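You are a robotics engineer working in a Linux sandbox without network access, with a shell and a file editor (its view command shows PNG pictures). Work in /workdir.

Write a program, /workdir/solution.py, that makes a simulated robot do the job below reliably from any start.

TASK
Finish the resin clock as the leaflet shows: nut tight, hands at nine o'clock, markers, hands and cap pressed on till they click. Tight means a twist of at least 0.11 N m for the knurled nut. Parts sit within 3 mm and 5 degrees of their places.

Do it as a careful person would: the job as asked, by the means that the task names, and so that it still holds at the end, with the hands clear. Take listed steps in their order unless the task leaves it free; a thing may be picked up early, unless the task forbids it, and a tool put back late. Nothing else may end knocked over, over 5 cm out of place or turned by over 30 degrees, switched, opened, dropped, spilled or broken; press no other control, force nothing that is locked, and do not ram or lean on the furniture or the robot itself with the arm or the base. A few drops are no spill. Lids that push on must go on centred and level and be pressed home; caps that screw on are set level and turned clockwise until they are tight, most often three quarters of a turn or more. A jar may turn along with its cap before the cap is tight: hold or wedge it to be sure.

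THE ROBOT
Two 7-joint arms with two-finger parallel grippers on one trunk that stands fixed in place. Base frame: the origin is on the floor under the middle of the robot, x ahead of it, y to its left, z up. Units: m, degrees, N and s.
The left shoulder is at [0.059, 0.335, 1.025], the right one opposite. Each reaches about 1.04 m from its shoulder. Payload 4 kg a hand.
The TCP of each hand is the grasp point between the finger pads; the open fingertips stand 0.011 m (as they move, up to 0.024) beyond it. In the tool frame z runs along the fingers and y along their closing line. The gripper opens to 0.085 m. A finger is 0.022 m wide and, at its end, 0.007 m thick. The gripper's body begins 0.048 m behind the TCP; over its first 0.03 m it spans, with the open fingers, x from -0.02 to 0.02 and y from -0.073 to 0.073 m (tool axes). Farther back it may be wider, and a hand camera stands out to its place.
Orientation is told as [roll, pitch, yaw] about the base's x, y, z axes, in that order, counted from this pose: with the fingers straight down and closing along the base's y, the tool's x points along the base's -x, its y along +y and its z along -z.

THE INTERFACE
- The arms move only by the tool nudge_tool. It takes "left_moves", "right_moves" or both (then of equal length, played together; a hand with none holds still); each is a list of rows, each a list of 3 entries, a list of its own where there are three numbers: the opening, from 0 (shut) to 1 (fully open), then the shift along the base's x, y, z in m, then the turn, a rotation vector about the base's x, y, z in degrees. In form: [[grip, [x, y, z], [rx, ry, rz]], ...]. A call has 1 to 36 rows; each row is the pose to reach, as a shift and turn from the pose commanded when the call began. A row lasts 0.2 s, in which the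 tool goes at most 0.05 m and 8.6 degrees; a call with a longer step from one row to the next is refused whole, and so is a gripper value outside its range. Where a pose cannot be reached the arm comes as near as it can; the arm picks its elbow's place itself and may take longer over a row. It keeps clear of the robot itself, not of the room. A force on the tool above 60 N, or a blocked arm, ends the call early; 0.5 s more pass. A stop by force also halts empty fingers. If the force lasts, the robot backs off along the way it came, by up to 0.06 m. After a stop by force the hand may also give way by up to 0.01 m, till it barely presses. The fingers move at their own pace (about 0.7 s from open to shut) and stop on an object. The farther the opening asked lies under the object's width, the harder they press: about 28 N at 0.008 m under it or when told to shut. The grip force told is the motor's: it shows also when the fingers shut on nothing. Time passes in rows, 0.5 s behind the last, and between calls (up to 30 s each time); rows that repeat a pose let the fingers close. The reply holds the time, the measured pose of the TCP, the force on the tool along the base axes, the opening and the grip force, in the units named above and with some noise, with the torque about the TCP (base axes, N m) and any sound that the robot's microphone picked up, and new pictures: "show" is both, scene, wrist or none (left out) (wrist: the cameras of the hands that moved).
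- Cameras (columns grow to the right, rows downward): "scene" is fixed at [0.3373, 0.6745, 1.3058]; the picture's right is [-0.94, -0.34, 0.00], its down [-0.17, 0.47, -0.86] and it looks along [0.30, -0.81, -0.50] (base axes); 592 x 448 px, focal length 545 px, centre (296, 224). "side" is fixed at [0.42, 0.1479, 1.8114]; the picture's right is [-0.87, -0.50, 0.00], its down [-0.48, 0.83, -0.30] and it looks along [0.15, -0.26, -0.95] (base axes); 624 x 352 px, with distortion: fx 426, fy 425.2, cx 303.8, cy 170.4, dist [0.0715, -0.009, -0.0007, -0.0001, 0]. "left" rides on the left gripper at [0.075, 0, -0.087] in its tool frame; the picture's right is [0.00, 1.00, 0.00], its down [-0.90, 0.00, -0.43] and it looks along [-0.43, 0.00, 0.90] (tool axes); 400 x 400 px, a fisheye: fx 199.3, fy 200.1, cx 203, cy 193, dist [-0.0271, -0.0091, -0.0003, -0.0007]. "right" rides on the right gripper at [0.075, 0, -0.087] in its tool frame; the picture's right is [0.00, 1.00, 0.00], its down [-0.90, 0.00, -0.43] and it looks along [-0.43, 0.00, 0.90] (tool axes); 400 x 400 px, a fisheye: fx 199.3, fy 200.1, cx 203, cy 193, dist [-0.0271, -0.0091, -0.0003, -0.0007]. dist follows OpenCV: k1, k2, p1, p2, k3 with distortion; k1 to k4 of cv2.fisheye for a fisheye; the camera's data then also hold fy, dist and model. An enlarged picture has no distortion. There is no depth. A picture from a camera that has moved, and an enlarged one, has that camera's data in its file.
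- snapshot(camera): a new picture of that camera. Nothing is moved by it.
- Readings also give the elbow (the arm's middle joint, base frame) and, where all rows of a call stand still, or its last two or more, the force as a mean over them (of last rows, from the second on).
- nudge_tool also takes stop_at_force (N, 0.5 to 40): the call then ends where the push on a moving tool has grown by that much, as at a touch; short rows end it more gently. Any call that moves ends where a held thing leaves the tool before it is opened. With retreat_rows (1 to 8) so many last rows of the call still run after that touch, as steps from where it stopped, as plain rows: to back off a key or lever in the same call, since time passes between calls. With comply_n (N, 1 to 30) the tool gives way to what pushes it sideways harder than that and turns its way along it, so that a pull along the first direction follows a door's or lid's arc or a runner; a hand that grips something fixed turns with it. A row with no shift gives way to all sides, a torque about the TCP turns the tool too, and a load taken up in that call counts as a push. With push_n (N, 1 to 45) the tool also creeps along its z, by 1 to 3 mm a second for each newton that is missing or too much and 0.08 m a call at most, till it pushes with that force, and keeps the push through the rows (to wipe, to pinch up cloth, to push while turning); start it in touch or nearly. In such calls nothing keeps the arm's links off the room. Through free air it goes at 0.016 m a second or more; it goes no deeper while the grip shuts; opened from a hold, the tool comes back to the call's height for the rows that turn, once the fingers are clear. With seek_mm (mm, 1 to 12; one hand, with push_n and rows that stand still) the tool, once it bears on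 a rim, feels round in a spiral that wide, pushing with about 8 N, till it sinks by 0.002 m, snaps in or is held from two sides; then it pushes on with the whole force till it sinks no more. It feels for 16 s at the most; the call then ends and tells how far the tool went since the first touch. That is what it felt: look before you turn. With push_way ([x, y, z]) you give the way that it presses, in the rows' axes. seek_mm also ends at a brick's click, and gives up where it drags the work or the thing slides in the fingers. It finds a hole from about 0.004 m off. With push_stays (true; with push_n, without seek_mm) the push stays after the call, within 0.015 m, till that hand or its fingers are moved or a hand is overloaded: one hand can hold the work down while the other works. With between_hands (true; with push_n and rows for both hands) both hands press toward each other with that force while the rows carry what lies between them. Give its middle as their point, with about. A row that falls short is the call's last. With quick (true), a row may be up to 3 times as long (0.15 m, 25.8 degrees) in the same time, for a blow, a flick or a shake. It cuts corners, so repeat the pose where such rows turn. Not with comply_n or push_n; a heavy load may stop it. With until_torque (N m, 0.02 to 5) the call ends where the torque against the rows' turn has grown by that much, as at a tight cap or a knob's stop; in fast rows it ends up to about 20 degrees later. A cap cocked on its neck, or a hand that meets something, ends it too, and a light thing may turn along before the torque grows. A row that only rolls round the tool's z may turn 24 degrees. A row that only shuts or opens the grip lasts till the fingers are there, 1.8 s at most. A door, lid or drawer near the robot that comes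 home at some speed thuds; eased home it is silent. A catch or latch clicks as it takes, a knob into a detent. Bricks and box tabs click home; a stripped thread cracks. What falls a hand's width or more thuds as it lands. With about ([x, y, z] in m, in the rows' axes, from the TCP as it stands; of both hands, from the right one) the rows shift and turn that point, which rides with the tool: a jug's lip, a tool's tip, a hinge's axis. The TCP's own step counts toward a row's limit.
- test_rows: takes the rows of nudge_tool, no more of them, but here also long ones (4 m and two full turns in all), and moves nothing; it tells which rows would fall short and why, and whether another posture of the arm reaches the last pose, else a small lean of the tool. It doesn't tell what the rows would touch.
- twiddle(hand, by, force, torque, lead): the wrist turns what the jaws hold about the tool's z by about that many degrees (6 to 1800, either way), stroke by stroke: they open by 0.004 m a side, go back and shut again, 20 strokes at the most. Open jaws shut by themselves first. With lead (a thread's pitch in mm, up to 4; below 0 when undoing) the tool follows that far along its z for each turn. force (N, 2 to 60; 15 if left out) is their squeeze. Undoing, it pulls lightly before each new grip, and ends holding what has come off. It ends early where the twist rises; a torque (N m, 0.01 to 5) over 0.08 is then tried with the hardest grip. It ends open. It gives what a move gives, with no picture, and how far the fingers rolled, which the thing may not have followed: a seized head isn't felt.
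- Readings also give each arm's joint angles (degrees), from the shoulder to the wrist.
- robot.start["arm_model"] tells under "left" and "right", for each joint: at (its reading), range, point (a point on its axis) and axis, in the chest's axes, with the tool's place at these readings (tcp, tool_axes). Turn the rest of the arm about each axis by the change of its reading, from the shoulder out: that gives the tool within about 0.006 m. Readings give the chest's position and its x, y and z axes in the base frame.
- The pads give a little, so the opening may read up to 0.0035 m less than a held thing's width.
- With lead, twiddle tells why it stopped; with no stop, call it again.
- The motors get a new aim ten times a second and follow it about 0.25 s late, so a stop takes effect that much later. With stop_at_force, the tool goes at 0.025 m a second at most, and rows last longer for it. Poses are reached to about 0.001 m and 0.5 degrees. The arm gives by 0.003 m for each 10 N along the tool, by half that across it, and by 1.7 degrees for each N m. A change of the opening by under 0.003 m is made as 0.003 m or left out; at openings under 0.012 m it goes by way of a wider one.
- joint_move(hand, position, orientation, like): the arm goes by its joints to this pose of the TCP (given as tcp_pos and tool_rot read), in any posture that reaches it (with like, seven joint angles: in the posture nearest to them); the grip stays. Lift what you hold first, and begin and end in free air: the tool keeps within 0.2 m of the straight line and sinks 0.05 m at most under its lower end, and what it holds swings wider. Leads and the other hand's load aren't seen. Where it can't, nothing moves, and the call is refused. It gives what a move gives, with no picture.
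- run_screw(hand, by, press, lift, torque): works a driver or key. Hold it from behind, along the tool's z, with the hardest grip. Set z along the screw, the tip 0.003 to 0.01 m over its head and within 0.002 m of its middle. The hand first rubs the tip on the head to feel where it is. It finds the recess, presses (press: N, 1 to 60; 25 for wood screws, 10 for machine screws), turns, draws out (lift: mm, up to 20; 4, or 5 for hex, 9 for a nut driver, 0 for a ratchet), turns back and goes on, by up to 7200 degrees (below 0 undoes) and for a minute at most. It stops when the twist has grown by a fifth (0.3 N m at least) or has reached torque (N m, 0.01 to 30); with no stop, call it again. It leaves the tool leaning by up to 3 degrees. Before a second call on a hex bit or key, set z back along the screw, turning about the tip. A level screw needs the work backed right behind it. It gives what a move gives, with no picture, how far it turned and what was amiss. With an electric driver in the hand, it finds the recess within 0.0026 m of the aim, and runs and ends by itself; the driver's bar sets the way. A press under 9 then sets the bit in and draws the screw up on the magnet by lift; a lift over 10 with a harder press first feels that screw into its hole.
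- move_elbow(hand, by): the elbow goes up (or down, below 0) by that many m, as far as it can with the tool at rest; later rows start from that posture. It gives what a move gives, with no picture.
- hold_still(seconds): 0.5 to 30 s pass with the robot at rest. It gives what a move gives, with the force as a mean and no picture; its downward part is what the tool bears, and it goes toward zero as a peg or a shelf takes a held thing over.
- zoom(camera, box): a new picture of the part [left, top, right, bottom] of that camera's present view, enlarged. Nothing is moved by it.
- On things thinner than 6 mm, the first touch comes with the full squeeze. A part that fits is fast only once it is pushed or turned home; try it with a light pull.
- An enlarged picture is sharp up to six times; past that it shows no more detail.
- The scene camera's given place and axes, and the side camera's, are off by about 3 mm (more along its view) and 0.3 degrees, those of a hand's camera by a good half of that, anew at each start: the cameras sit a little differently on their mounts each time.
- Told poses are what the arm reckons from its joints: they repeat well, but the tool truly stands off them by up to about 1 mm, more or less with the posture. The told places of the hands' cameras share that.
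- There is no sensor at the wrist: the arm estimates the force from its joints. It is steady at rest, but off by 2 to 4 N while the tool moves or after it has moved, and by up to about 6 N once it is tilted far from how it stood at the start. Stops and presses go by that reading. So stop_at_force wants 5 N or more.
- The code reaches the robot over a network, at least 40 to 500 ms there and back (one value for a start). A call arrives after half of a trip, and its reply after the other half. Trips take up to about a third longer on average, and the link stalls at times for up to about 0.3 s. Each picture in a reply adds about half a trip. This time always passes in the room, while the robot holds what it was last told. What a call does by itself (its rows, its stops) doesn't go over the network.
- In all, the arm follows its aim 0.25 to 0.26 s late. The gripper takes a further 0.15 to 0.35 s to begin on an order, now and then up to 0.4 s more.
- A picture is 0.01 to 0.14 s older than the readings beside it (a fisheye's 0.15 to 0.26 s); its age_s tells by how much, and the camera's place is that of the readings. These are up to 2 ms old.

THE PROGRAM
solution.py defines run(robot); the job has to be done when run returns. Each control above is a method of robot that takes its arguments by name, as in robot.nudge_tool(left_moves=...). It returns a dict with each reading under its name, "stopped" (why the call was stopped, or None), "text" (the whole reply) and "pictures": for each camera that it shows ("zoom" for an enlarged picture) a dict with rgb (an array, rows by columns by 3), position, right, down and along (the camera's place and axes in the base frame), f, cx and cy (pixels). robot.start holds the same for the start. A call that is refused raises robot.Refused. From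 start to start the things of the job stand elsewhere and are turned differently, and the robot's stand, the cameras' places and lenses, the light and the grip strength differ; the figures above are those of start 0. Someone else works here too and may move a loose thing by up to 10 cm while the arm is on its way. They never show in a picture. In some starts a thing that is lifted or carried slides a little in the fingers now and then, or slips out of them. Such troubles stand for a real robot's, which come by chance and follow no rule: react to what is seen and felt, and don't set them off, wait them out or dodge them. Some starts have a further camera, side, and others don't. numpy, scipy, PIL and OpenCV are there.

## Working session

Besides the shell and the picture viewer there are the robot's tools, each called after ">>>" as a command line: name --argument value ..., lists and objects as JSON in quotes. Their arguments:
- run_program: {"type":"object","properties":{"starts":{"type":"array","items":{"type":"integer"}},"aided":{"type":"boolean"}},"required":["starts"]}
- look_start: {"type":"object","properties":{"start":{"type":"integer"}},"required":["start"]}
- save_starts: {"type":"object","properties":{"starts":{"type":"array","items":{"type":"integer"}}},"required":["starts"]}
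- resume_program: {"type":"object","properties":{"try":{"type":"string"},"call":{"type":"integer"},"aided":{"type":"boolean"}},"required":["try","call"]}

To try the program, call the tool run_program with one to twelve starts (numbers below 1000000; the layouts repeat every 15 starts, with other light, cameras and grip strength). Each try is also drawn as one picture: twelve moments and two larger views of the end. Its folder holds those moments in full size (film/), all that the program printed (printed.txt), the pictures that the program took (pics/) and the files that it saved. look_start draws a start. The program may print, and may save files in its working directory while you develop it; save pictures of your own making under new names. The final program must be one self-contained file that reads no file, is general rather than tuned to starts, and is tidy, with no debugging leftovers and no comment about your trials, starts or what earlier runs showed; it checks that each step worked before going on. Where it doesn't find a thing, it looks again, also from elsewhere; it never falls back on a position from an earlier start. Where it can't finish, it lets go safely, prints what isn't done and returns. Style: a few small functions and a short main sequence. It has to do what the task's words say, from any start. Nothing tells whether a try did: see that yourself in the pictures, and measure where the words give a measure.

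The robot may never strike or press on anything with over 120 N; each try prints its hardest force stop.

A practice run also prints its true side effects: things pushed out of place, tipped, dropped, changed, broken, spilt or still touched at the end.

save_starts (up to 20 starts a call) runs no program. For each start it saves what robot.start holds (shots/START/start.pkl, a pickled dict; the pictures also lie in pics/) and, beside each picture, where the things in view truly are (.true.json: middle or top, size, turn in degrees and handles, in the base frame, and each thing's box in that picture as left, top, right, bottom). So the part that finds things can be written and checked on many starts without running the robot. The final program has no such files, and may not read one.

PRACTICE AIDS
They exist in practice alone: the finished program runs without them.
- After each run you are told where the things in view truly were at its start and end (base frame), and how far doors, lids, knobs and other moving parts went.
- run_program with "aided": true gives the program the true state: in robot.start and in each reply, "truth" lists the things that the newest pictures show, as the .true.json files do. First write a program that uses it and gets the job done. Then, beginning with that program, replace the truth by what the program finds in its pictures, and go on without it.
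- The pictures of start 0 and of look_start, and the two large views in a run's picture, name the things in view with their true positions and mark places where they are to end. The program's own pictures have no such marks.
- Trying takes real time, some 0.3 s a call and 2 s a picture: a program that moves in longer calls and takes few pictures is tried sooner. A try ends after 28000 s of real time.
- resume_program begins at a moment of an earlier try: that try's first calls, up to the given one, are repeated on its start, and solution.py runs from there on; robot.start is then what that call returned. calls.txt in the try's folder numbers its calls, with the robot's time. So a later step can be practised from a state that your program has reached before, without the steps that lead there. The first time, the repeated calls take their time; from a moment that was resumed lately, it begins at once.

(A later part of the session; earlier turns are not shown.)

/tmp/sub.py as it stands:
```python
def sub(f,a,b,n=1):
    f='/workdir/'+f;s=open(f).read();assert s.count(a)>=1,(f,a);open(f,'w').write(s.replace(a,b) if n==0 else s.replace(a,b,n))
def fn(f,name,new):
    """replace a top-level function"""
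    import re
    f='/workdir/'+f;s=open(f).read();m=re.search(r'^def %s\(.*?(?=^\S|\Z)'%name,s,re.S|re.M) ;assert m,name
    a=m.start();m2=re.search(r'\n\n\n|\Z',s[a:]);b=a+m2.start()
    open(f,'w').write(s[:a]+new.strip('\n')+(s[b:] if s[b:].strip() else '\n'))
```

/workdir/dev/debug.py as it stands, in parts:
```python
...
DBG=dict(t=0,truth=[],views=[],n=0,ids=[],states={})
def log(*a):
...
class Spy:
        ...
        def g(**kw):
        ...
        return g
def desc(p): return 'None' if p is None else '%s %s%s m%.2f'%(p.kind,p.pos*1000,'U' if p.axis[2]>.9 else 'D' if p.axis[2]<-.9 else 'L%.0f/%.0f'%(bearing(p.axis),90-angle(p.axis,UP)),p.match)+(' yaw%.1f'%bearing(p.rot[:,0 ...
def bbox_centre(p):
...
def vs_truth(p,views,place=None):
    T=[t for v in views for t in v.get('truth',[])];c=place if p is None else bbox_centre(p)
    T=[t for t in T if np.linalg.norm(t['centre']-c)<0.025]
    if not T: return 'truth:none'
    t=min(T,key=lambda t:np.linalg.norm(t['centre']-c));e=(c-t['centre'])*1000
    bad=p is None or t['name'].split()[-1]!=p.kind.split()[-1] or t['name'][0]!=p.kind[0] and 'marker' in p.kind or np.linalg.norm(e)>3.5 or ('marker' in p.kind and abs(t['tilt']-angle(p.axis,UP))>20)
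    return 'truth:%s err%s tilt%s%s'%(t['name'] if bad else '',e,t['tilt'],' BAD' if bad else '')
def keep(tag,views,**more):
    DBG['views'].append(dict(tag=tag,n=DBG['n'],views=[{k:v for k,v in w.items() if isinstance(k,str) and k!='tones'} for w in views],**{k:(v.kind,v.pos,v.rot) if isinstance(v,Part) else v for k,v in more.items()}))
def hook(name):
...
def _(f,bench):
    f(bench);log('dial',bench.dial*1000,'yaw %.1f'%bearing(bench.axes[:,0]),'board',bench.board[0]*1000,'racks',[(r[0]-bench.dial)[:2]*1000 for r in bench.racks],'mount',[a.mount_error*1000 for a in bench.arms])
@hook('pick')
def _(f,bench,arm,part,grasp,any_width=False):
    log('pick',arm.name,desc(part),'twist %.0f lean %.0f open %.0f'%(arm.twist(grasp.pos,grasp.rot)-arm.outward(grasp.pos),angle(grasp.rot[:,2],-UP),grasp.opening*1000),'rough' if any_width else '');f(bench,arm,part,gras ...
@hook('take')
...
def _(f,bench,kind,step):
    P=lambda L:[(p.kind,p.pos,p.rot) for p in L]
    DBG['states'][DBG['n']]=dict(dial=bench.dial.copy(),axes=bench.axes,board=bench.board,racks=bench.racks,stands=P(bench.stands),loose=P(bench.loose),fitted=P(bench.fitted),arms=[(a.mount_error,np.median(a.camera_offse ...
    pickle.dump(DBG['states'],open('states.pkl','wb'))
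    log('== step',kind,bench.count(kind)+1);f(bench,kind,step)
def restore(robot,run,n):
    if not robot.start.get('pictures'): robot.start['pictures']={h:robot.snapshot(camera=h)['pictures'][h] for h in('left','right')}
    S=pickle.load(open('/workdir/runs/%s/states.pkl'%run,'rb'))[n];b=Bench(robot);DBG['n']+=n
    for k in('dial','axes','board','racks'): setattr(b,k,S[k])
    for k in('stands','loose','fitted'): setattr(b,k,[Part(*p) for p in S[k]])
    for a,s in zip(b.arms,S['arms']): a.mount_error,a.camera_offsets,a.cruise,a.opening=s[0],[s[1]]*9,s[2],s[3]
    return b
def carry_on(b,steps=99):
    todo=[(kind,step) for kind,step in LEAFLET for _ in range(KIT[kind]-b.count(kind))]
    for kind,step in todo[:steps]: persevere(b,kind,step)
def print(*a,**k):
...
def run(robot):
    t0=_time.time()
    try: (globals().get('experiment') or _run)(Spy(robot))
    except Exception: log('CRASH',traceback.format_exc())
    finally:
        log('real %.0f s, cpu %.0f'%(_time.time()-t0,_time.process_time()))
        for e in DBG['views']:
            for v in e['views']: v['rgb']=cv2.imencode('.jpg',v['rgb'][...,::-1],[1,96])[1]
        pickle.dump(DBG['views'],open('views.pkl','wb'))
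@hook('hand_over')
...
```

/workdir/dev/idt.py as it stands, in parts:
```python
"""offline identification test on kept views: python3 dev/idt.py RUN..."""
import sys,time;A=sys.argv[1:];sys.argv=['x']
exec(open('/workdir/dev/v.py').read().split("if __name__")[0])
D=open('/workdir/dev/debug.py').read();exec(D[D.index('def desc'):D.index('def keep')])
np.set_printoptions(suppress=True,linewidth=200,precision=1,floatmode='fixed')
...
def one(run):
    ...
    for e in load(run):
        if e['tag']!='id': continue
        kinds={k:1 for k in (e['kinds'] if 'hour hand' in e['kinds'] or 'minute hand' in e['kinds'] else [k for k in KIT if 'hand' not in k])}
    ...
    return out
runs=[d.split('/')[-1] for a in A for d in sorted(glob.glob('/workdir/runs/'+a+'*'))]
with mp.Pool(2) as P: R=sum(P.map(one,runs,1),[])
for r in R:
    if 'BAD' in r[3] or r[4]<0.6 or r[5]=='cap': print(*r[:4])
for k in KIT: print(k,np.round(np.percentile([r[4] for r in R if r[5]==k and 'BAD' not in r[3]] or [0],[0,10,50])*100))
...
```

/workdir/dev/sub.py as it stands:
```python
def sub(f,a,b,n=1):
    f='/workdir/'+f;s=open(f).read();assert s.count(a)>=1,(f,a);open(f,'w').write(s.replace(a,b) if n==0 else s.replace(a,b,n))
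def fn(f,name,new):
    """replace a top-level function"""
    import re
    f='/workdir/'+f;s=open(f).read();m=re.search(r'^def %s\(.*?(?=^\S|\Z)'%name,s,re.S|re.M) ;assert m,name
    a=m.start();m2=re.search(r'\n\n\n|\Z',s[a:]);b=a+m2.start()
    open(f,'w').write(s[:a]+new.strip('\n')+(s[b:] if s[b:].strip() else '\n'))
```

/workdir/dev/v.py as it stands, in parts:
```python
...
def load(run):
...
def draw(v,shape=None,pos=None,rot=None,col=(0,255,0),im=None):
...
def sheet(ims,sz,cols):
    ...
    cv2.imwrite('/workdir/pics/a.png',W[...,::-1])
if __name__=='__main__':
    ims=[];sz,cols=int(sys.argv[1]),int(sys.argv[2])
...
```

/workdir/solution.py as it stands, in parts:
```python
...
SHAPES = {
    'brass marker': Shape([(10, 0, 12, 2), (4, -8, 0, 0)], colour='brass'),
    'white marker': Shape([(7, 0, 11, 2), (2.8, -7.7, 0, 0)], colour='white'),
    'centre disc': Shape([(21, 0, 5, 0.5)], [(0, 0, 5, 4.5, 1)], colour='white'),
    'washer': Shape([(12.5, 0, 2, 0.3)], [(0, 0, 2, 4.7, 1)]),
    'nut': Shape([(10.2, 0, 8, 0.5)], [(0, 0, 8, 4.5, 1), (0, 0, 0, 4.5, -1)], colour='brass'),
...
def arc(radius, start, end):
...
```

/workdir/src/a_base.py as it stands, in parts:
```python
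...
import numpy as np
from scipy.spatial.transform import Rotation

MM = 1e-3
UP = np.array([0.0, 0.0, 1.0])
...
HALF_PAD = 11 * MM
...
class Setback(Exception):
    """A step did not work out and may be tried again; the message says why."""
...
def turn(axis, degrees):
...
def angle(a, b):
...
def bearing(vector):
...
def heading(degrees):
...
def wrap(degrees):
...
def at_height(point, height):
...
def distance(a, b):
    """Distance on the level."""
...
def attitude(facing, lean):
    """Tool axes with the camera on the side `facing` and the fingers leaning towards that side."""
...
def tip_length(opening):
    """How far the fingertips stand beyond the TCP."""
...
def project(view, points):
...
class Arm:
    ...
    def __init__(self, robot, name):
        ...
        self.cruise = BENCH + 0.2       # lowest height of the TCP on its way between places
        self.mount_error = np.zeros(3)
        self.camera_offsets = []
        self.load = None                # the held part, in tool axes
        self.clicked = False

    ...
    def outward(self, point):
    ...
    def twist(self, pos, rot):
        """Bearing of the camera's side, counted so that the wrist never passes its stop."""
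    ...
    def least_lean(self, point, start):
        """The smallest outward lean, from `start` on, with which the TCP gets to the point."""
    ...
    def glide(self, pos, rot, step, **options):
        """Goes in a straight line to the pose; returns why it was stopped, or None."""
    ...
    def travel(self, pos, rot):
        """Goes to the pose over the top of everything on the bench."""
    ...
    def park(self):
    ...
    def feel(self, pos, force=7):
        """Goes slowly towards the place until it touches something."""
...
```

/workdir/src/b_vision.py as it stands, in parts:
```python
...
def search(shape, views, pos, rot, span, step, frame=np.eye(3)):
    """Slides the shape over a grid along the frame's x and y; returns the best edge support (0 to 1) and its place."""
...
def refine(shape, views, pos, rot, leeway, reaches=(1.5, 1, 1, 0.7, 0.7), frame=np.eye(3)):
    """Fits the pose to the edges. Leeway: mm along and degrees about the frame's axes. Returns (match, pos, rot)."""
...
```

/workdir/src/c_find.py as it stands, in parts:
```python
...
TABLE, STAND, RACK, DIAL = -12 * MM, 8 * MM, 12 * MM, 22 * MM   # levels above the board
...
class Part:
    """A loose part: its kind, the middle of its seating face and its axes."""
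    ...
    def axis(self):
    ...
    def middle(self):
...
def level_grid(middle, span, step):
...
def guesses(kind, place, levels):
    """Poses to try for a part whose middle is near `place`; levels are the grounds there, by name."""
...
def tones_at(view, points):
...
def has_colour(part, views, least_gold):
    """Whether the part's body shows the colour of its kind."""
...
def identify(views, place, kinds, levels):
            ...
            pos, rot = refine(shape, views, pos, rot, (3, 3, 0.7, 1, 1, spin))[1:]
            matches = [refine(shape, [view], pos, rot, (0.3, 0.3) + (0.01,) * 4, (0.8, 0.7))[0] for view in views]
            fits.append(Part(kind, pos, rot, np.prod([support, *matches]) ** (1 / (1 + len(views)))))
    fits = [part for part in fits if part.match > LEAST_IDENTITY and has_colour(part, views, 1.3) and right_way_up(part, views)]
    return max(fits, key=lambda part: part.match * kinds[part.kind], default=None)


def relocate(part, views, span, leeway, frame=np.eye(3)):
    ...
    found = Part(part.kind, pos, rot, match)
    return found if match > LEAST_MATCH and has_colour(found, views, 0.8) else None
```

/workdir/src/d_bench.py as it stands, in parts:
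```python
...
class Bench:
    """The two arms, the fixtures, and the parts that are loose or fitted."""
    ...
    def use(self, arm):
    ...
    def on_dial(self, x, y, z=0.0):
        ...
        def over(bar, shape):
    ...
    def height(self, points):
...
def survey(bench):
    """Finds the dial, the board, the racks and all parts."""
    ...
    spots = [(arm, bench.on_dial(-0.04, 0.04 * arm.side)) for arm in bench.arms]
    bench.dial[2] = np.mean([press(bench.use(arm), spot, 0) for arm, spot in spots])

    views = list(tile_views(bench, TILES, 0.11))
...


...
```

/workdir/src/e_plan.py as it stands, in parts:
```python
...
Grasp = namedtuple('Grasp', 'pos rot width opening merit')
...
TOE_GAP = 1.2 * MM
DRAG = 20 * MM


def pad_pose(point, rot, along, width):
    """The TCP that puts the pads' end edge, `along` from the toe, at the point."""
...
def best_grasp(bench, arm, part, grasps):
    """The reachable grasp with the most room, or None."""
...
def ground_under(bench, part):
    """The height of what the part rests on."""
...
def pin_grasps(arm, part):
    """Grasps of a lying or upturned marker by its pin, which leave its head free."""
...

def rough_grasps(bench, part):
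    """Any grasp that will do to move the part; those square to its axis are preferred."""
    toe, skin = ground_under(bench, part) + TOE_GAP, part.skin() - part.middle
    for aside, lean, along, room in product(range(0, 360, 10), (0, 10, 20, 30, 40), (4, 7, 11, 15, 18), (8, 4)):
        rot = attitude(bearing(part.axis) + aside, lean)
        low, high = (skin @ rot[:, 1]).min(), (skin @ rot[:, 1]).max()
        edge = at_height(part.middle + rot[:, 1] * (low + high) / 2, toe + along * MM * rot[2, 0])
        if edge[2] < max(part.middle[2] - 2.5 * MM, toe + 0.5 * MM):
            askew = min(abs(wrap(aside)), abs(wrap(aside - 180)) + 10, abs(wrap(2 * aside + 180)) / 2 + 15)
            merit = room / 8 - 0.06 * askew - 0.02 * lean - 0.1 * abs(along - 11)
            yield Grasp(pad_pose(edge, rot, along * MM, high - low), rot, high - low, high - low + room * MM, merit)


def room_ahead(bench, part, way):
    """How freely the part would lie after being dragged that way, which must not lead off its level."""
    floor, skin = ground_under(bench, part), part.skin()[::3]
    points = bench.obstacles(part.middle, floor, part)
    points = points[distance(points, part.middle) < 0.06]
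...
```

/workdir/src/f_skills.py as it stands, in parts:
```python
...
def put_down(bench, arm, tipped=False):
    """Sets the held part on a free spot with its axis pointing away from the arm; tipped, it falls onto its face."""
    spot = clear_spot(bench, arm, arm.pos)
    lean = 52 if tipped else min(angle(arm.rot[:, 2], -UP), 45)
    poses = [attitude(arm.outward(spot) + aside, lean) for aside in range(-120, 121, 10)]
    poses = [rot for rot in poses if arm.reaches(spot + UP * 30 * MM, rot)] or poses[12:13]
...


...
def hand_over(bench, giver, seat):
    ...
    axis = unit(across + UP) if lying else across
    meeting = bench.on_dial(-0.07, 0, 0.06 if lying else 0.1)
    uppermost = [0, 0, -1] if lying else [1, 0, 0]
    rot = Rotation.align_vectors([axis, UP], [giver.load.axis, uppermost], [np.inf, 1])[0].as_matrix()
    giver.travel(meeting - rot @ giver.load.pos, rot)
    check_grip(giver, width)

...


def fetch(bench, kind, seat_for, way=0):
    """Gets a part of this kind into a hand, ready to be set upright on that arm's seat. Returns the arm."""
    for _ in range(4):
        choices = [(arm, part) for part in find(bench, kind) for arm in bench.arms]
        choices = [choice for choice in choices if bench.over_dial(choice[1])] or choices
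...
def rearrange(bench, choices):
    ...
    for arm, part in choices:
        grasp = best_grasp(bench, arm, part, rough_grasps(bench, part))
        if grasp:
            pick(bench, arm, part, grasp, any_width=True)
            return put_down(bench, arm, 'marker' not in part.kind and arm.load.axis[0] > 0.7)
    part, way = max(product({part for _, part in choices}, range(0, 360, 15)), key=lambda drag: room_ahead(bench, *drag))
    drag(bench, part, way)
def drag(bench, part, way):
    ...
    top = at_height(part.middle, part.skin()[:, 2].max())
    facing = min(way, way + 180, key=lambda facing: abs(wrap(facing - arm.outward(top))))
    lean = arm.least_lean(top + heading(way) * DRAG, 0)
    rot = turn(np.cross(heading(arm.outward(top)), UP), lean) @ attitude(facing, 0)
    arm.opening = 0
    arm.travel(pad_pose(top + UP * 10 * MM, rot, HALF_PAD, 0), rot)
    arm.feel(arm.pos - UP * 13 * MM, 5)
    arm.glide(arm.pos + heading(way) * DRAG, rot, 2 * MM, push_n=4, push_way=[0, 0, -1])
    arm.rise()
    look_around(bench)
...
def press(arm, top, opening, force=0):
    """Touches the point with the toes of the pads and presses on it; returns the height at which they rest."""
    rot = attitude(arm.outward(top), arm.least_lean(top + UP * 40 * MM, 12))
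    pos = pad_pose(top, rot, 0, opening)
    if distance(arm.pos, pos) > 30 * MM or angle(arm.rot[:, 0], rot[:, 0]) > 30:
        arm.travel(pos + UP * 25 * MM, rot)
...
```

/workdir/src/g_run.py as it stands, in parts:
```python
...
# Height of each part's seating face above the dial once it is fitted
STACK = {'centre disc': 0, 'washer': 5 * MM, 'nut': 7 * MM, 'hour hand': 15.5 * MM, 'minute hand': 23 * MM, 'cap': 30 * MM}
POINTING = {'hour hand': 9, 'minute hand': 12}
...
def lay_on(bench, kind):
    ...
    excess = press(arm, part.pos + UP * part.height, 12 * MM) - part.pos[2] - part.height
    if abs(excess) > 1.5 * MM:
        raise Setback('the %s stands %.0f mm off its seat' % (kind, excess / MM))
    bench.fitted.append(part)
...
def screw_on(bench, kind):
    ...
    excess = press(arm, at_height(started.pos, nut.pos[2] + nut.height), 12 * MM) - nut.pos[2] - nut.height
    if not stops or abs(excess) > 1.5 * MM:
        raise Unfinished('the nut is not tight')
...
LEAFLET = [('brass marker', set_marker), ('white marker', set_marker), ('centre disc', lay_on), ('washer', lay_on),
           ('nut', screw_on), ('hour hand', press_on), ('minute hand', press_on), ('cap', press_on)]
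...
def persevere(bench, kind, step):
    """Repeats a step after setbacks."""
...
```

```bash
cd /workdir && python3 - <<'EOF'
exec(open('/workdir/dev/sub.py').read())
sub('dev/idt.py',"sorted(glob.glob('/workdir/runs/'+a+'*'))]","sorted(glob.glob('/workdir/runs/'+a+'*')) if glob.glob(d+'/views.pkl')]")
sub('dev/idt.py',"if e['tag']!='id': continue","if e['tag']!='id' or os.environ.get('NOT') and e['part'] and any(w in e['part'][0] for w in os.environ['NOT'].split()): continue")
sub('dev/idt.py',"import sys,time;","import sys,time,os;")
EOF
time NOT="white hand" OMP_NUM_THREADS=1 python3 dev/idt.py 022 025 | cut -c1-130 | sed 's/truth:none//; s/^0.._start//'
```

```text
0 138 cap [ 842.3 -289.0  752.3]U m0.83 
1 138 cap [ 848.8 -307.5  752.7]U m0.84 
3 138 cap [ 869.4 -251.6  751.8]U m0.82 
6 93 centre disc [785.5  29.3 760.6]U m0.56 truth: err[ 0.5 -0.7  1.1] tilt0
6 138 cap [ 853.4 -365.6  754.5]U m0.79 
7 138 cap [ 862.9 -380.4  752.1]U m0.83 
7 158 brass marker [ 580.6 -628.4  752.3]D m0.59 truth: err[ 0.6 -1.4  0.3] tilt180
9 138 cap [ 864.0 -271.9  752.8]U m0.81 
12 138 cap [ 855.8 -272.7  752.4]U m0.81 
12 270 None 
12 274 None 
12 288 None 
12 293 None 
12 297 None 
12 302 None 
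12 306 None 
12 326 None 
12 330 None 
12 336 None truth:brass marker err[-0.4 24.3  5.6] tilt0 BAD
12 347 None 
12 351 None 
12 358 None 
12 363 None 
12 368 None 
12 374 None 
12 378 white marker [802.5 -18.0 772.7]U m0.50 
12 383 None 
12 398 None 
4 849 cap [ 900.2 -280.7  748.2]D m0.79 
4 955 cap [ 720.1 -239.1  760.9]D m0.81 
4 959 cap [ 719.9 -239.0  761.0]D m0.82 
4 976 cap [ 725.7 -236.9  761.2]D m0.79 
4 993 cap [ 723.6 -238.1  760.9]D m0.80 
4 1099 cap [ 738.4 -239.1  761.0]D m0.81 
4 1103 cap [ 738.5 -239.1  761.0]D m0.82 
4 1120 cap [ 744.5 -238.3  760.9]D m0.81 
4 1137 cap [ 744.5 -237.4  761.1]D m0.81 
4 1152 cap [ 744.5 -231.1  760.8]D m0.81 
4 1258 cap [ 740.4 -238.8  761.3]D m0.79 
4 1262 cap [ 740.3 -238.7  760.9]D m0.80 
4 1279 cap [ 744.0 -238.6  761.1]D m0.81 
4 1296 cap [ 745.3 -238.8  760.8]D m0.81 
4 1313 cap [ 754.8 -238.4  760.8]D m0.78 
4 1330 cap [ 754.4 -237.8  760.8]D m0.80 
4 1334 cap [ 754.6 -238.0  760.7]D m0.79 
4 1440 cap [ 739.2 -238.8  760.5]D m0.80 
4 1444 cap [ 739.1 -239.0  760.7]D m0.80 
4 1550 cap [ 740.4 -239.3  760.9]D m0.82 
4 1554 cap [ 740.4 -239.3  761.0]D m0.82 
4 1571 cap [ 744.0 -238.7  760.5]D m0.80 
4 1677 cap [ 740.0 -238.9  761.0]D m0.80 
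8 773 cap [ 880.0 -297.6  757.6]L-1/-1 m0.67 
8 784 cap [ 898.0 -306.7  749.9]D m0.81 
8 801 cap [ 770.4 -290.8  761.9]D m0.80 
8 818 cap [ 776.0 -289.2  762.2]D m0.79 
8 822 cap [ 776.4 -289.0  762.6]D m0.77 
8 839 cap [ 777.0 -291.2  761.7]D m0.81 
8 856 cap [ 774.0 -290.6  761.9]D m0.80 
8 873 cap [ 776.6 -290.5  761.8]D m0.79 
8 890 cap [ 775.7 -289.7  762.0]D m0.80 
8 894 cap [ 775.6 -289.7  761.9]D m0.80 
8 911 cap [ 775.6 -290.1  762.0]D m0.81 
8 928 cap [ 775.8 -290.3  761.9]D m0.80 
8 945 cap [ 775.5 -289.7  761.4]D m0.79 
8 962 cap [ 775.2 -289.7  761.6]D m0.79 
8 966 cap [ 774.9 -289.7  761.9]D m0.80 
8 983 cap [ 759.8 -288.6  758.9]L-0/0 m0.74 
8 1000 cap [ 754.9 -290.5  752.5]U m0.84 
brass marker [59.0 64.0 78.0]
white marker [50.0 50.0 50.0]
centre disc [56.0 69.0 80.0]
washer [65.0 66.0 70.0]
nut [72.0 73.0 75.0]
hour hand [0.0 0.0 0.0]
minute hand [0.0 0.0 0.0]
cap [67.0 79.0 80.0]
136 time 2.6227693803170147
real	3m24.496s
user	5m53.517s
sys	0m3.009s
```

```bash
cd /workdir && cat > /tmp/c5.py <<'EOF'
import sys;sys.argv=['x']
exec(open('/workdir/dev/v.py').read().split("if __name__")[0])
D=open('/workdir/dev/debug.py').read();exec(D[D.index('def desc'):D.index('def keep')])
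np.set_printoptions(suppress=True,linewidth=200,precision=1,floatmode='fixed')
ims=[]
for r,n in(('025_start4',138),('025_start8',138),('025_start8',773)):
    e=[e for e in load(r) if e['n']==n and e['tag']=='id'][0]
    views=e['views'];R=[]
    for kind in('cap','brass marker','nut','washer'):
        shape=SHAPES[kind]
        found = [(*search(shape, views, pos, rot, 9*MM + shape.cylinders[0][0] * MM / 3, MM), rot) for pos, rot in guesses(kind,e['place'],e['levels'])]
        for s, pos, rot in sorted(found, key=lambda hit: -hit[0])[:6]:
            spin = 8 if shape.blade or abs(rot[2, 2]) < 0.5 else 0.01
            m, pos, rot = refine(shape, views, pos, rot, (3, 3, .7, 1, 1, spin))
            ms=[refine(shape,[v],pos,rot,(.3,.3,.01,.01,.01,.01),(0.8,0.7))[0] for v in views]
            R.append(Part(kind,pos,rot,np.prod([s]+ms)**(1/3)))
    R.sort(key=lambda p:-p.match)
    print(r,n,e['levels'])
    for p in R[:14]: print('  ',desc(p),has_colour(p,views,1.3))
    good=[p for p in R if has_colour(p,views,1.3)]
    for b in good[:1]+[p for p in good if p.kind=='cap'][:2]:
      for v in views:
        c=project(v,b.middle).astype(int).clip(90,310);ims.append(('%s %d %s'%(r[-2:],e['n'],b.kind),draw(v,b.shape,b.pos,b.rot)[c[1]-90:c[1]+90,c[0]-90:c[0]+90]))
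sheet(ims,250,6)
EOF
python3 /tmp/c5.py
```

```text
025_start4 138 {'table': np.float64(0.7390874289833932), 'board': np.float64(0.7510874289833932)}
   nut [ 879.8 -296.8  760.6]L-1/-1 m0.79 True
   cap [ 879.8 -294.1  758.8]L-1/-1 m0.73 True
   nut [ 880.0 -294.3  749.6]L-2/1 m0.72 True
   cap [ 887.9 -295.1  757.3]L179/0 m0.68 True
   nut [ 879.8 -296.8  760.6]L-1/-1 m0.67 True
   cap [ 880.0 -285.8  745.5]L-6/0 m0.67 True
   cap [ 880.0 -285.7  745.5]L-7/-0 m0.66 True
   nut [ 880.0 -292.7  750.2]L-3/0 m0.63 True
   cap [ 888.3 -286.5  745.7]L178/-1 m0.60 True
   nut [ 880.0 -280.8  748.0]L3/1 m0.59 True
   cap [ 888.0 -286.6  745.5]L174/-0 m0.57 True
   nut [ 880.3 -297.2  760.5]L4/-1 m0.52 True
   brass marker [ 887.9 -297.3  762.0]L-1/0 m0.42 False
   brass marker [ 879.6 -285.9  750.7]L-180/1 m0.39 False
025_start8 138 {'table': np.float64(0.7396374289833931), 'board': np.float64(0.7516374289833931)}
   nut [ 880.0 -305.2  760.3]L0/-0 m0.77 True
   nut [ 880.2 -301.0  749.8]L-1/2 m0.72 True
   cap [ 880.0 -302.4  758.7]L1/-0 m0.70 True
   cap [ 880.0 -293.2  746.8]L-1/-4 m0.67 True
   nut [ 880.0 -305.2  760.4]L-0/-1 m0.66 True
   cap [ 880.1 -293.0  747.0]L-6/-0 m0.64 True
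   cap [ 888.2 -296.4  757.5]L179/-2 m0.63 True
   cap [ 880.1 -293.5  746.9]L6/0 m0.63 True
   cap [ 888.5 -293.2  746.7]L-179/-1 m0.61 True
   nut [ 880.3 -298.4  749.1]L-3/1 m0.59 True
   nut [ 880.6 -296.7  761.2]L5/1 m0.53 True
   nut [ 880.6 -299.9  750.4]L7/1 m0.51 True
   brass marker [ 888.1 -300.8  761.5]L-1/1 m0.45 False
   brass marker [ 889.6 -294.3  762.2]L180/-1 m0.44 False
025_start8 773 {'table': np.float64(0.7396402286178938), 'board': np.float64(0.7516402286178938)}
   cap [ 880.0 -297.6  757.6]L-1/-1 m0.67 True
   nut [ 880.3 -307.6  749.6]L-1/2 m0.67 True
   nut [ 880.0 -304.1  761.7]L1/0 m0.65 False
   cap [ 880.4 -303.2  746.7]L7/0 m0.65 True
   nut [ 880.5 -308.6  750.1]L-4/1 m0.62 True
   cap [ 880.2 -302.7  747.0]L-3/-2 m0.59 True
   nut [ 880.6 -305.3  762.5]L3/2 m0.59 True
   nut [ 880.4 -297.1  750.0]L4/0 m0.59 True
   cap [ 888.4 -302.2  746.8]L-173/0 m0.58 True
   cap [ 888.3 -309.9  747.3]L177/-2 m0.56 True
   cap [ 888.2 -306.6  757.4]L179/-2 m0.56 True
   nut [ 880.6 -298.9  762.1]L-5/-1 m0.46 True
   brass marker [ 880.0 -296.9  762.2]L180/2 m0.46 False
   brass marker [ 891.7 -308.0  749.5]L-178/-0 m0.45 True
```

View /workdir/pics/a.png

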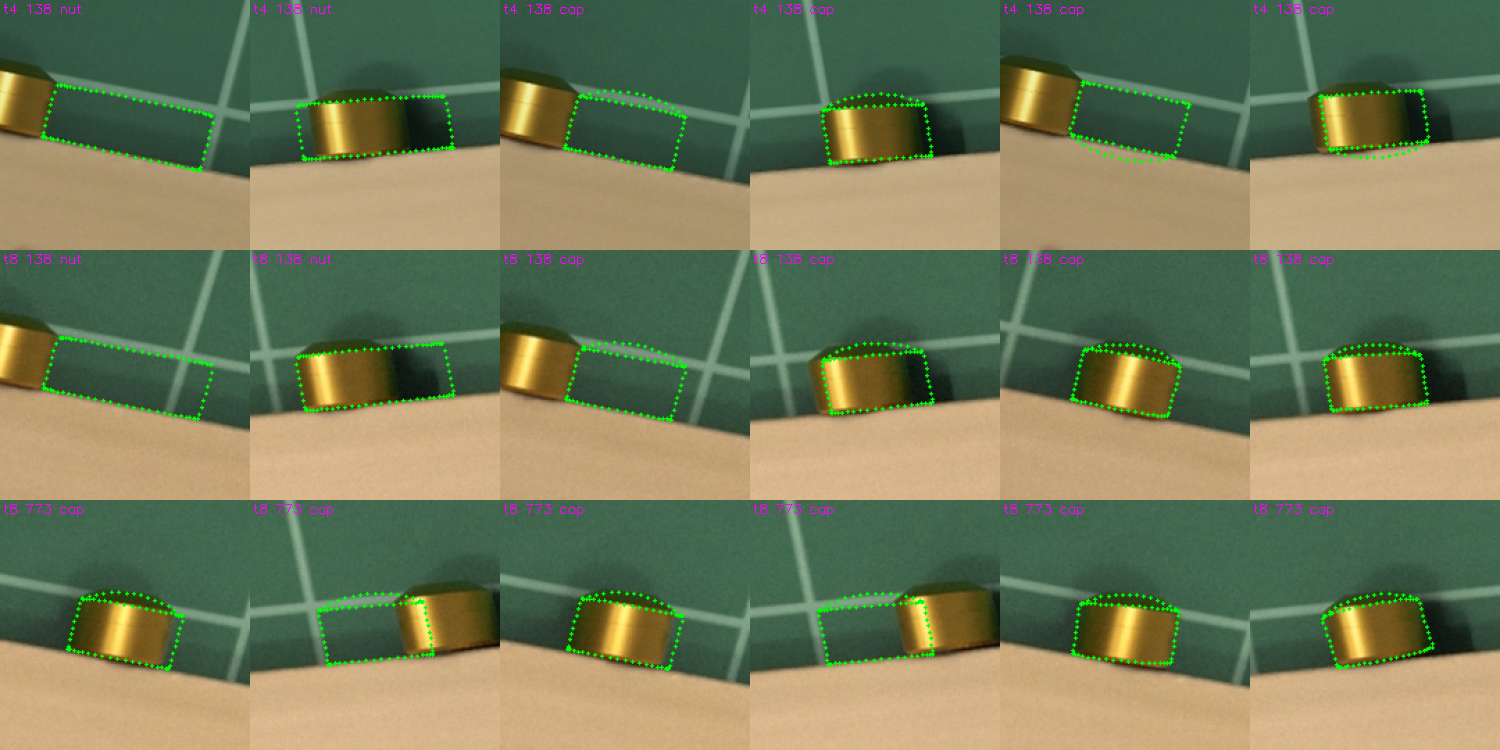

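```bash
cd /workdir && cat > /tmp/ed.py <<'EOF'
exec(open('/workdir/dev/sub.py').read())
fn('src/c_find.py','has_colour','''
def tint(part, view):
    """How much of the part's body shows the colour of its kind, from 0 to 1."""
    body = np.vstack([arc(4, 0, 2 * np.pi) * part.radius * 0.8 + UP * part.height * share for share in (0.25, 0.75)])
    _, warm, green = tones_at(view, part.pos + body @ part.rot.T).T
    likeness = {'white': (1.0 - warm - green) / 0.5, 'brass': (warm + green - 0.3) / 1.2, 'red': warm}
    return np.clip(likeness[part.shape.colour], 0, 1).mean()
''')
sub('src/c_find.py','''            matches = [refine(shape, [view], pos, rot, (0.3, 0.3) + (0.01,) * 4, (0.8, 0.7))[0] for view in views]
''','''            matches = [refine(shape, [view], pos, rot, (0.3, 0.3) + (0.01,) * 4, (0.8, 0.7))[0]
                       * tint(Part(kind, pos, rot), view) for view in views]
''')
sub('src/c_find.py'," and has_colour(part, views, 1.3) and "," and ")
sub('src/c_find.py',"has_colour(found, views, 0.8)","tint(found, views[0]) > 0.35")
sub('/tmp/../workdir/../tmp/c5.py'[0:0]+'../tmp/c5.py',"(0.8,0.7))[0] for v in views]","(0.8,0.7))[0]*tint(Part(kind,pos,rot),v) for v in views]")
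sub('../tmp/c5.py',"for p in R[:14]: print('  ',desc(p),has_colour(p,views,1.3))","for p in R[:6]: print('  ',desc(p))")
sub('../tmp/c5.py',"good=[p for p in R if has_colour(p,views,1.3)]","good=R")
EOF
python3 /tmp/ed.py; python3 /tmp/c5.py; cat > /tmp/c6.py <<'EOF'
import sys,pickle;sys.argv=['x']
exec(open('/workdir/dev/v.py').read().split("if __name__")[0])
from collections import defaultdict
S=defaultdict(list)
for r in [d.split('/')[-1] for a in('022','025') for d in sorted(glob.glob('/workdir/runs/'+a+'*')) if glob.glob(d+'/views.pkl')]:
    for e in load(r):
        if e['tag'] in('id','re') and e['part']:
            S[e['part'][0],e['tag']].append((min(tint(Part(*e['part']),v) for v in e['views']),r[-7:],e['n']))
        for v in e['views']: v.pop('tones',0)
for k,L in sorted(S.items()):
    L.sort();print(k,len(L),np.percentile([l[0] for l in L],[0,5,50]).round(2),[l[1:] for l in L[:2]])
EOF
python3 /tmp/c6.py
```

```text
025_start4 138 {'table': np.float64(0.7390874289833932), 'board': np.float64(0.7510874289833932)}
   cap [ 880.0 -285.8  745.5]L-6/0 m0.66
   cap [ 880.0 -285.7  745.5]L-7/-0 m0.65
   cap [ 888.3 -286.5  745.7]L178/-1 m0.60
   cap [ 888.0 -286.6  745.5]L174/-0 m0.57
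   nut [ 880.0 -294.3  749.6]L-2/1 m0.43
   nut [ 880.0 -280.8  748.0]L3/1 m0.41
025_start8 138 {'table': np.float64(0.7396374289833931), 'board': np.float64(0.7516374289833931)}
   cap [ 880.0 -293.2  746.8]L-1/-4 m0.67
   cap [ 880.1 -293.0  747.0]L-6/-0 m0.63
   cap [ 880.1 -293.5  746.9]L6/0 m0.62
   cap [ 888.5 -293.2  746.7]L-179/-1 m0.61
   nut [ 880.2 -301.0  749.8]L-1/2 m0.45
   cap [ 888.2 -296.4  757.5]L179/-2 m0.44
025_start8 773 {'table': np.float64(0.7396402286178938), 'board': np.float64(0.7516402286178938)}
   cap [ 880.4 -303.2  746.7]L7/0 m0.65
   cap [ 880.2 -302.7  747.0]L-3/-2 m0.59
   cap [ 888.4 -302.2  746.8]L-173/0 m0.58
   nut [ 880.3 -307.6  749.6]L-1/2 m0.47
   cap [ 880.0 -297.6  757.6]L-1/-1 m0.45
   nut [ 880.5 -308.6  750.1]L-4/1 m0.41
('brass marker', 'id') 39 [0.45 0.85 0.95] [('_start7', 158), ('_start6', 158)]
('brass marker', 're') 63 [0.69 0.72 0.94] [('_start9', 172), ('_start7', 247)]
('cap', 'id') 50 [0.66 0.94 1.  ] [('_start4', 849), ('_start8', 784)]
('cap', 're') 38 [0.53 0.57 1.  ] [('_start4', 1171), ('_start4', 1463)]
('centre disc', 'id') 9 [1. 1. 1.] [('_start0', 105), ('_start1', 101)]
('centre disc', 're') 8 [1. 1. 1.] [('_start0', 602), ('_start0', 610)]
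('hour hand', 'id') 9 [1. 1. 1.] [('_start0', 146), ('_start1', 142)]
('hour hand', 're') 8 [0.98 0.98 1.  ] [('_start4', 792), ('_start8', 716)]
('minute hand', 'id') 9 [0.99 1.   1.  ] [('start12', 142), ('_start4', 142)]
('minute hand', 're') 8 [1. 1. 1.] [('_start4', 813), ('_start4', 822)]
('nut', 'id') 9 [0.98 0.99 1.  ] [('_start3', 129), ('start12', 129)]
('nut', 're') 13 [0.68 0.68 0.97] [('_start8', 672), ('_start0', 673)]
('washer', 'id') 10 [0.59 0.63 1.  ] [('_start7', 97), ('_start9', 109)]
('washer', 're') 8 [0.68 0.7  0.92] [('_start0', 633), ('_start8', 648)]
('white marker', 'id') 83 [0.91 0.94 1.  ] [('_start9', 105), ('_start7', 599)]
('white marker', 're') 125 [0.94 0.98 1.  ] [('_start7', 398), ('_start7', 343)]
```

```bash
cd /workdir && sed -i "s/ or r\[5\]=='cap': print/ or r[5]=='cap' and r[4]<0.7: print/" dev/idt.py; time NOT="hand cap" OMP_NUM_THREADS=1 python3 dev/idt.py 022_start7 022_start6 022_start3 025_start12 | cut -c1-130 | sed 's/truth:none//; s/^0.._start//' | grep -v "None $"; python3 dev/v.py 300 4 022_start7 158 022_start6 158 93 022_start7 97
```

```text
7 88 None truth:white marker err[5.9 2.6 0.9] tilt92 BAD
7 158 None truth:brass marker err[ 0.7 -1.0 -2.1] tilt180 BAD
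7 489 white marker [657.4 -18.6 758.4]L-32/-0 m0.57 truth: err[ 0.8 -1.5 -0.6] tilt92
6 88 None truth:white marker err[ 1.8 -0.5 -0.8] tilt180 BAD
6 93 centre disc [785.5  29.3 760.6]U m0.56 truth: err[ 0.5 -0.7  1.1] tilt0
12 336 None truth:brass marker err[-0.4 24.3  5.6] tilt0 BAD
12 378 white marker [802.5 -18.0 772.7]U m0.50 
brass marker [69.0 70.0 76.0]
white marker [50.0 61.0 71.0]
centre disc [56.0 61.0 76.0]
washer [68.0 68.0 71.0]
nut [73.0 74.0 76.0]
hour hand [0.0 0.0 0.0]
minute hand [0.0 0.0 0.0]
cap [0.0 0.0 0.0]
84 time 2.6960204584257945
real	2m16.925s
user	3m44.351s
sys	0m2.114s
```

View /workdir/pics/a.png

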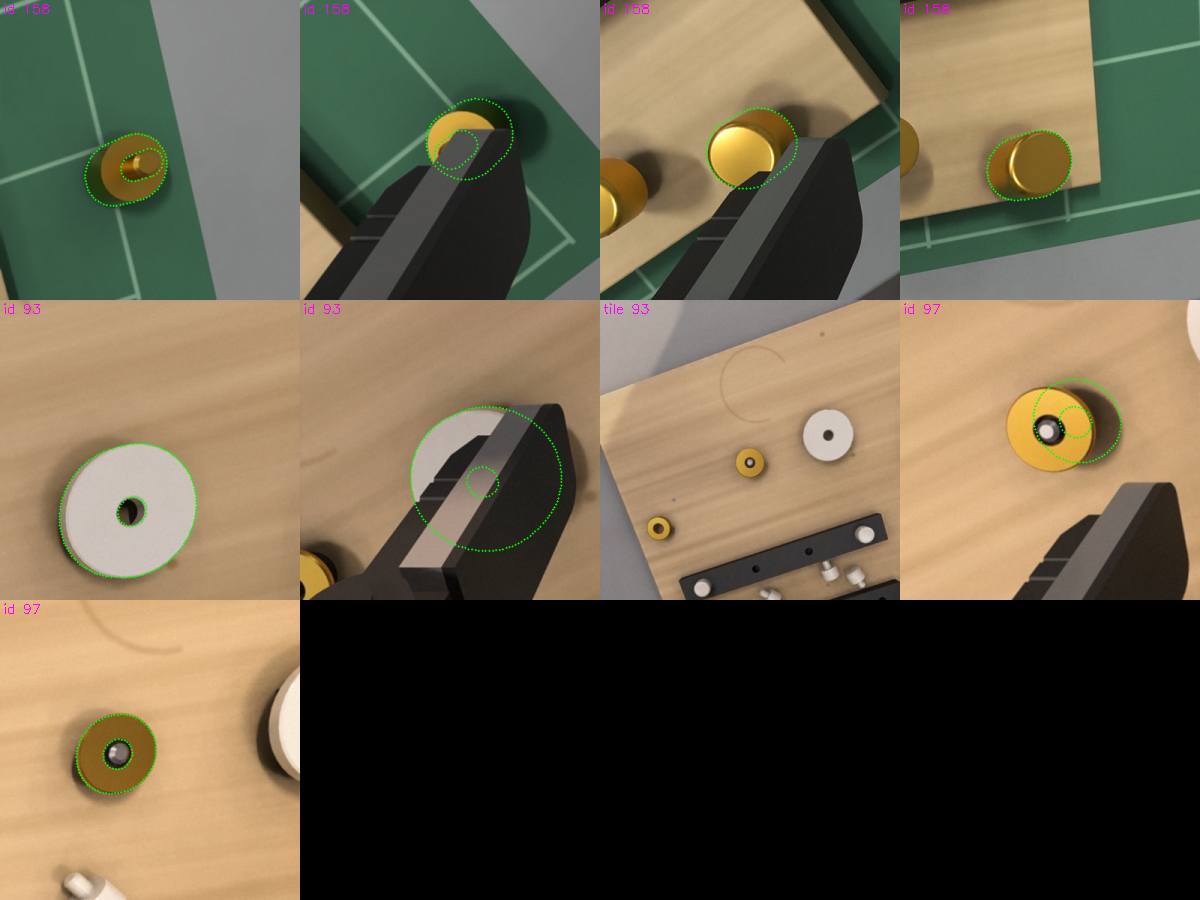

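```bash
cd /workdir && cat > /tmp/ed.py <<'EOF'
exec(open('/workdir/dev/sub.py').read())
fn('src/e_plan.py','rough_grasps','''
def rough_grasps(bench, part):
    """Any grasp that will do to move the part; a backward lean leaves the most room to tip it afterwards."""
    toe, skin = ground_under(bench, part) + TOE_GAP, part.skin() - part.middle
    to_tip = 'marker' not in part.kind and not part.upright
    for aside, lean, along, room in product(range(0, 360, 10), range(-30, 41, 10), (0.5, 4, 7, 11, 15, 18), (8, 4)):
        rot = attitude(bearing(part.axis) + aside, lean)
        low, high = (skin @ rot[:, 1]).min(), (skin @ rot[:, 1]).max()
        lowest = min(along * MM * -rot[2, 0], (2 * HALF_PAD - along * MM) * rot[2, 0])
        depth = (part.middle[2] + lowest - toe) / -rot[2, 2]
        if depth > 2.5 * MM:
            askew = min(abs(wrap(aside)), abs(wrap(aside - 180)) + 10 + 50 * to_tip, abs(wrap(2 * aside + 180)) / 2 + 15 + 50 * to_tip)
            merit = room / 8 - 0.06 * askew * (abs(part.axis[2]) < 0.5) - (0.06 * lean if to_tip else 0.03 * abs(lean))
            edge = part.middle + rot[:, 1] * (low + high) / 2 + rot[:, 2] * min(depth, 9 * MM)
            yield Grasp(pad_pose(edge, rot, along * MM, high - low), rot, high - low, high - low + room * MM,
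                        merit - 0.1 * abs(along - 11))
''')
fn('src/e_plan.py','clear_spot','''
def clear_spot(bench, arm):
    """A free place on the board within easy reach of the arm."""
    spots = level_grid(at_height(bench.dial, bench.dial[2] - DIAL), 0.42, 10 * MM).reshape(-1, 3)
    ring = spots[:, None] + arc(3, 0, 2 * np.pi) * 30 * MM
    flat = np.ptp(bench.height(np.concatenate([ring, (ring + spots[:, None]) / 2], 1)), axis=1) < MM
    spots = spots[flat & (abs(bench.height(spots) - spots[:, 2]) < MM)]
    taken = np.vstack([bench.dial, *(part.skin() for part in bench.loose + bench.fitted + bench.stands)])
    room = np.minimum(KDTree(taken[:, :2]).query(spots[:, :2])[0], 40 * MM)
    far = distance(spots, arm.shoulder)
    return spots[np.argmax(room - 0.08 * far - np.maximum(far - arm.span + 40 * MM, 0) - 0.02 * distance(spots, arm.pos))]
''')
sub('src/a_base.py','from scipy.spatial.transform','from scipy.spatial import KDTree\nfrom scipy.spatial.transform')
sub('src/f_skills.py','''    spot = clear_spot(bench, arm, arm.pos)
    lean = 52 if tipped else min(angle(arm.rot[:, 2], -UP), 45)
''','''    spot = clear_spot(bench, arm)
    lean = TIPPING_LEAN if tipped else np.clip(90 - angle(arm.rot[:, 0], UP), -30, 45)
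''')
sub('src/f_skills.py','tipped, it falls onto its face."""','tipped, it falls over."""')
sub('src/e_plan.py','DRAG = 20 * MM\n','DRAG = 20 * MM\nTIPPING_LEAN = 52\n')
sub('src/f_skills.py','''            return put_down(bench, arm, 'marker' not in part.kind and arm.load.axis[0] > 0.7)
''','''            gain = angle(part.axis, UP) - angle(attitude(0, TIPPING_LEAN) @ arm.load.axis, UP)
            return put_down(bench, arm, 'marker' not in part.kind and gain > 40)
''')
sub('src/f_skills.py','''    facing = min(way, way + 180, key=lambda facing: abs(wrap(facing - arm.outward(top))))
    lean = arm.least_lean(top + heading(way) * DRAG, 0)
    rot = turn(np.cross(heading(arm.outward(top)), UP), lean) @ attitude(facing, 0)
    arm.opening = 0
    arm.travel(pad_pose(top + UP * 10 * MM, rot, HALF_PAD, 0), rot)
    arm.feel(arm.pos - UP * 13 * MM, 5)
    arm.glide(arm.pos + heading(way) * DRAG, rot, 2 * MM, push_n=4, push_way=[0, 0, -1])
''','''    lean = arm.least_lean(top + heading(way) * DRAG, 0)
    rot = attitude(arm.outward(top), lean)
    arm.opening = 0
    arm.travel(pad_pose(top + UP * 10 * MM, rot, 0 if lean else HALF_PAD, 0), rot)
    arm.feel(arm.pos - UP * 13 * MM, 5)
    arm.feel(arm.pos + heading(way) * DRAG - UP * 1.2 * MM, 12)
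''')
sub('src/f_skills.py','''    meeting = bench.on_dial(-0.07, 0, 0.06 if lying else 0.1)
    uppermost = [0, 0, -1] if lying else [1, 0, 0]
    rot = Rotation.align_vectors([axis, UP], [giver.load.axis, uppermost], [np.inf, 1])[0].as_matrix()
''','''    uppermost = [0, 0, -1] if lying else [1, 0, 0]
    rot = Rotation.align_vectors([axis, UP], [giver.load.axis, uppermost], [np.inf, 1])[0].as_matrix()
    meeting = bench.on_dial(-0.07, 0, 0.06 if lying else max(0.11, 0.09 + (giver.hand_length + 0.06) * rot[2, 2]))
''')
sub('src/f_skills.py','    for _ in range(4):\n        choices','    for _ in range(6):\n        choices')
sub('dev/debug.py',"views=[{k:v for k,v in w.items() if isinstance(k,str) and k!='tones'} for w in views]","views=[{k:cv2.imencode('.jpg',v[...,::-1],[1,96])[1] if k=='rgb' else v for k,v in w.items() if isinstance(k,str) and k!='tones'} for w in views]")
sub('dev/debug.py',"""        for e in DBG['views']:
            for v in e['views']: v['rgb']=cv2.imencode('.jpg',v['rgb'][...,::-1],[1,96])[1]
""","")
sub('dev/debug.py',"log('real %.0f s, cpu %.0f'%(_time.time()-t0,_time.process_time()))","import resource;log('real %.0f s, cpu %.0f, rss %.0f'%(_time.time()-t0,_time.process_time(),resource.getrusage(0).ru_maxrss/1e3))")
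sub('dev/debug.py',"'twist %.0f lean %.0f open %.0f'%(arm.twist(grasp.pos,grasp.rot)-arm.outward(grasp.pos),angle(grasp.rot[:,2],-UP),","'twist %.0f lean %.0f open %.0f'%(arm.twist(grasp.pos,grasp.rot)-arm.outward(grasp.pos),90-angle(grasp.rot[:,0],UP),")
EOF
python3 /tmp/ed.py; cat > dev/off.py <<'EOF'
"""offline bench from a saved state"""
import sys,pickle,time;A=sys.argv[1:];sys.argv=['x']
exec(open('/workdir/dev/v.py').read().split("if __name__")[0])
D=open('/workdir/dev/debug.py').read();exec(D[D.index('def desc'):D.index('def keep')]);DBG=dict(n=0);exec(D[D.index('def restore'):D.index('def carry_on')])
np.set_printoptions(suppress=True,linewidth=200,precision=1,floatmode='fixed')
class Fake: start=pickle.load(open('/workdir/shots/0/start.pkl','rb'))
def gd(arm,part,g):
    if g is None: return 'None'
    l=(part.middle-g.pos)@g.rot*1000
    return '%s facing %.0f lean %.0f along %.1f depth %.1f w %.1f open %.1f'%(arm.name,bearing(g.rot[:,0]),90-angle(g.rot[:,0],UP),l[0]+11,tip_length(g.width)*1000-l[2],g.width*1000,g.opening*1000)
EOF
cat > /tmp/t.py <<'EOF'
exec(open('/workdir/dev/off.py').read())
for run,n in(('022_start6',504),('025_start4',838),('025_start8',761),('022_start0',644)):
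    b=restore(Fake,run,n)
    for p in b.loose:
        if p.kind=='cap' and not p.upright: p.pos[0]=0.8802
        if not p.upright:
            for a in b.arms:
                t=time.time();print(run,desc(p),'pin' ,gd(a,p,best_grasp(b,a,p,pin_grasps(a,p))) if 'marker' in p.kind else '','| rough',gd(a,p,best_grasp(b,a,p,rough_grasps(b,p))),'%.1fs'%(time.time()-t))
    for a in b.arms: t=time.time();print(a.name,clear_spot(b,a)*1000,'%.1fs'%(time.time()-t), b.board[0]*1000,bearing(b.board[1][:,0]))
EOF
python3 /tmp/t.py
```

```text
022_start6 white marker [674.6  61.8 759.2]L-175/-1 m0.00 pin None | rough None 1.9s
022_start6 white marker [674.6  61.8 759.2]L-175/-1 m0.00 pin None | rough None 1.0s
022_start6 white marker [655.1  38.4 758.7]L19/-1 m0.00 pin None | rough None 1.7s
022_start6 white marker [655.1  38.4 758.7]L19/-1 m0.00 pin None | rough None 1.4s
left [581.1 189.4 752.2] 0.1s [ 716.2 -180.6  752.2] -0.03208790357741347
right [ 581.1 -310.6  752.2] 0.1s [ 716.2 -180.6  752.2] -0.03208790357741347
025_start4 cap [ 880.2 -285.9  745.4]L-2/-2 m0.00 pin  | rough None 0.2s
025_start4 cap [ 880.2 -285.9  745.4]L-2/-2 m0.00 pin  | rough right facing -2 lean 30 along 0.5 depth 5.5 w 14.0 open 22.0 0.3s
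left [579.5 260.7 751.1] 0.1s [714.4 -79.5 751.1] -0.06788502482414024
right [ 579.5 -309.3  751.1] 0.1s [714.4 -79.5 751.1] -0.06788502482414024
025_start8 cap [ 880.2 -293.2  746.8]L-1/-2 m0.00 pin  | rough None 0.2s
025_start8 cap [ 880.2 -293.2  746.8]L-1/-2 m0.00 pin  | rough right facing -1 lean 30 along 0.5 depth 6.4 w 14.0 open 22.0 0.3s
left [580.0 229.8 751.6] 0.1s [ 714.5 -131.3  751.6] -0.06429040385618548
right [ 580.0 -310.2  751.6] 0.1s [ 714.5 -131.3  751.6] -0.06429040385618548
022_start0 nut [768.5 276.0 749.9]L84/1 m0.00 pin  | rough left facing 94 lean -20 along 4.0 depth 2.7 w 21.5 open 29.5 0.3s
022_start0 nut [768.5 276.0 749.9]L84/1 m0.00 pin  | rough None 0.3s
left [579.4 130.4 752.0] 0.1s [ 714.5 -129.8  752.0] -0.09178340805132473
right [ 579.4 -309.6  752.0] 0.1s [ 714.5 -129.8  752.0] -0.09178340805132473
```

```bash
cd /workdir && cat > /tmp/ed.py <<'EOF'
exec(open('/workdir/dev/sub.py').read())
sub('src/a_base.py',"        self.mount_error = np.zeros(3)\n","        self.mount_error = np.zeros(3)\n        self.height_error = 0.0         # how much higher than the dial's true height this arm feels it\n")
sub('src/d_bench.py',"""    bench.dial[2] = np.mean([press(bench.use(arm), spot, 0) for arm, spot in spots])
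""","""    heights = [press(bench.use(arm), spot, 0) for arm, spot in spots]
    bench.dial[2] = np.mean(heights)
    for arm, height in zip(bench.arms, heights):
        arm.height_error = height - bench.dial[2]
""")
sub('src/f_skills.py',"    pos = pad_pose(top, rot, 0, opening)\n","    pos = pad_pose(top + UP * arm.height_error, rot, 0, opening)\n")
sub('src/g_run.py',"'cap': 30 * MM}","'cap': 31 * MM}")
sub('src/g_run.py',"    if abs(excess) > 1.5 * MM:\n        raise Setback('the %s stands","    if abs(excess) > 2.5 * MM:\n        raise Setback('the %s stands")
sub('src/g_run.py',"if not stops or abs(excess) > 1.5 * MM:","if not stops or abs(excess) > 2 * MM:")
sub('dev/debug.py',"a.cruise,a.opening) for a in bench.arms])","a.cruise,a.opening,a.height_error) for a in bench.arms])")
sub('dev/debug.py',"=s[0],[s[1]]*9,s[2],s[3]\n","=s[0],[s[1]]*9,s[2],s[3];a.height_error=(s+(0,))[4]\n")
sub('dev/debug.py',"'mount',[a.mount_error*1000 for a in bench.arms])","'mount',[a.mount_error*1000 for a in bench.arms],'height err %.1f'%(bench.arms[0].height_error*1000))")
EOF
python3 /tmp/ed.py; cat > dev/e.py <<'EOF'
def experiment(robot):
    import os;log(os.getcwd())
    b=Bench(robot);survey(b)
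    between=lambda L:[p for p in L if p.kind=='white marker' and 0.642<p.middle[0]<0.683 and abs(p.axis[2])<.3 and 0.2<p.middle[1]-b.dial[1]<0.27]
    if len(between(b.loose))>=2 and b.dial[1]<-0.17:
        others=[p for p in b.loose if p.kind=='white marker' and p not in between(b.loose) and not p.upright]
        f=globals()['find'];globals()['find']=lambda bench,kind:[p for p in f(bench,kind) if all(distance(p.pos,o.pos)>0.008 for o in others)]
        for _ in range(4): persevere(b,'white marker',set_marker)
    else:
        for kind,step in LEAFLET[2:]:
            persevere(b,kind,step)
            if kind=='nut' and not any(p.kind=='cap' and not p.upright for p in b.loose): break
    for a in b.arms: a.park()
EOF
./build.sh d dev/e.py
```

```text
1550 solution.py
```

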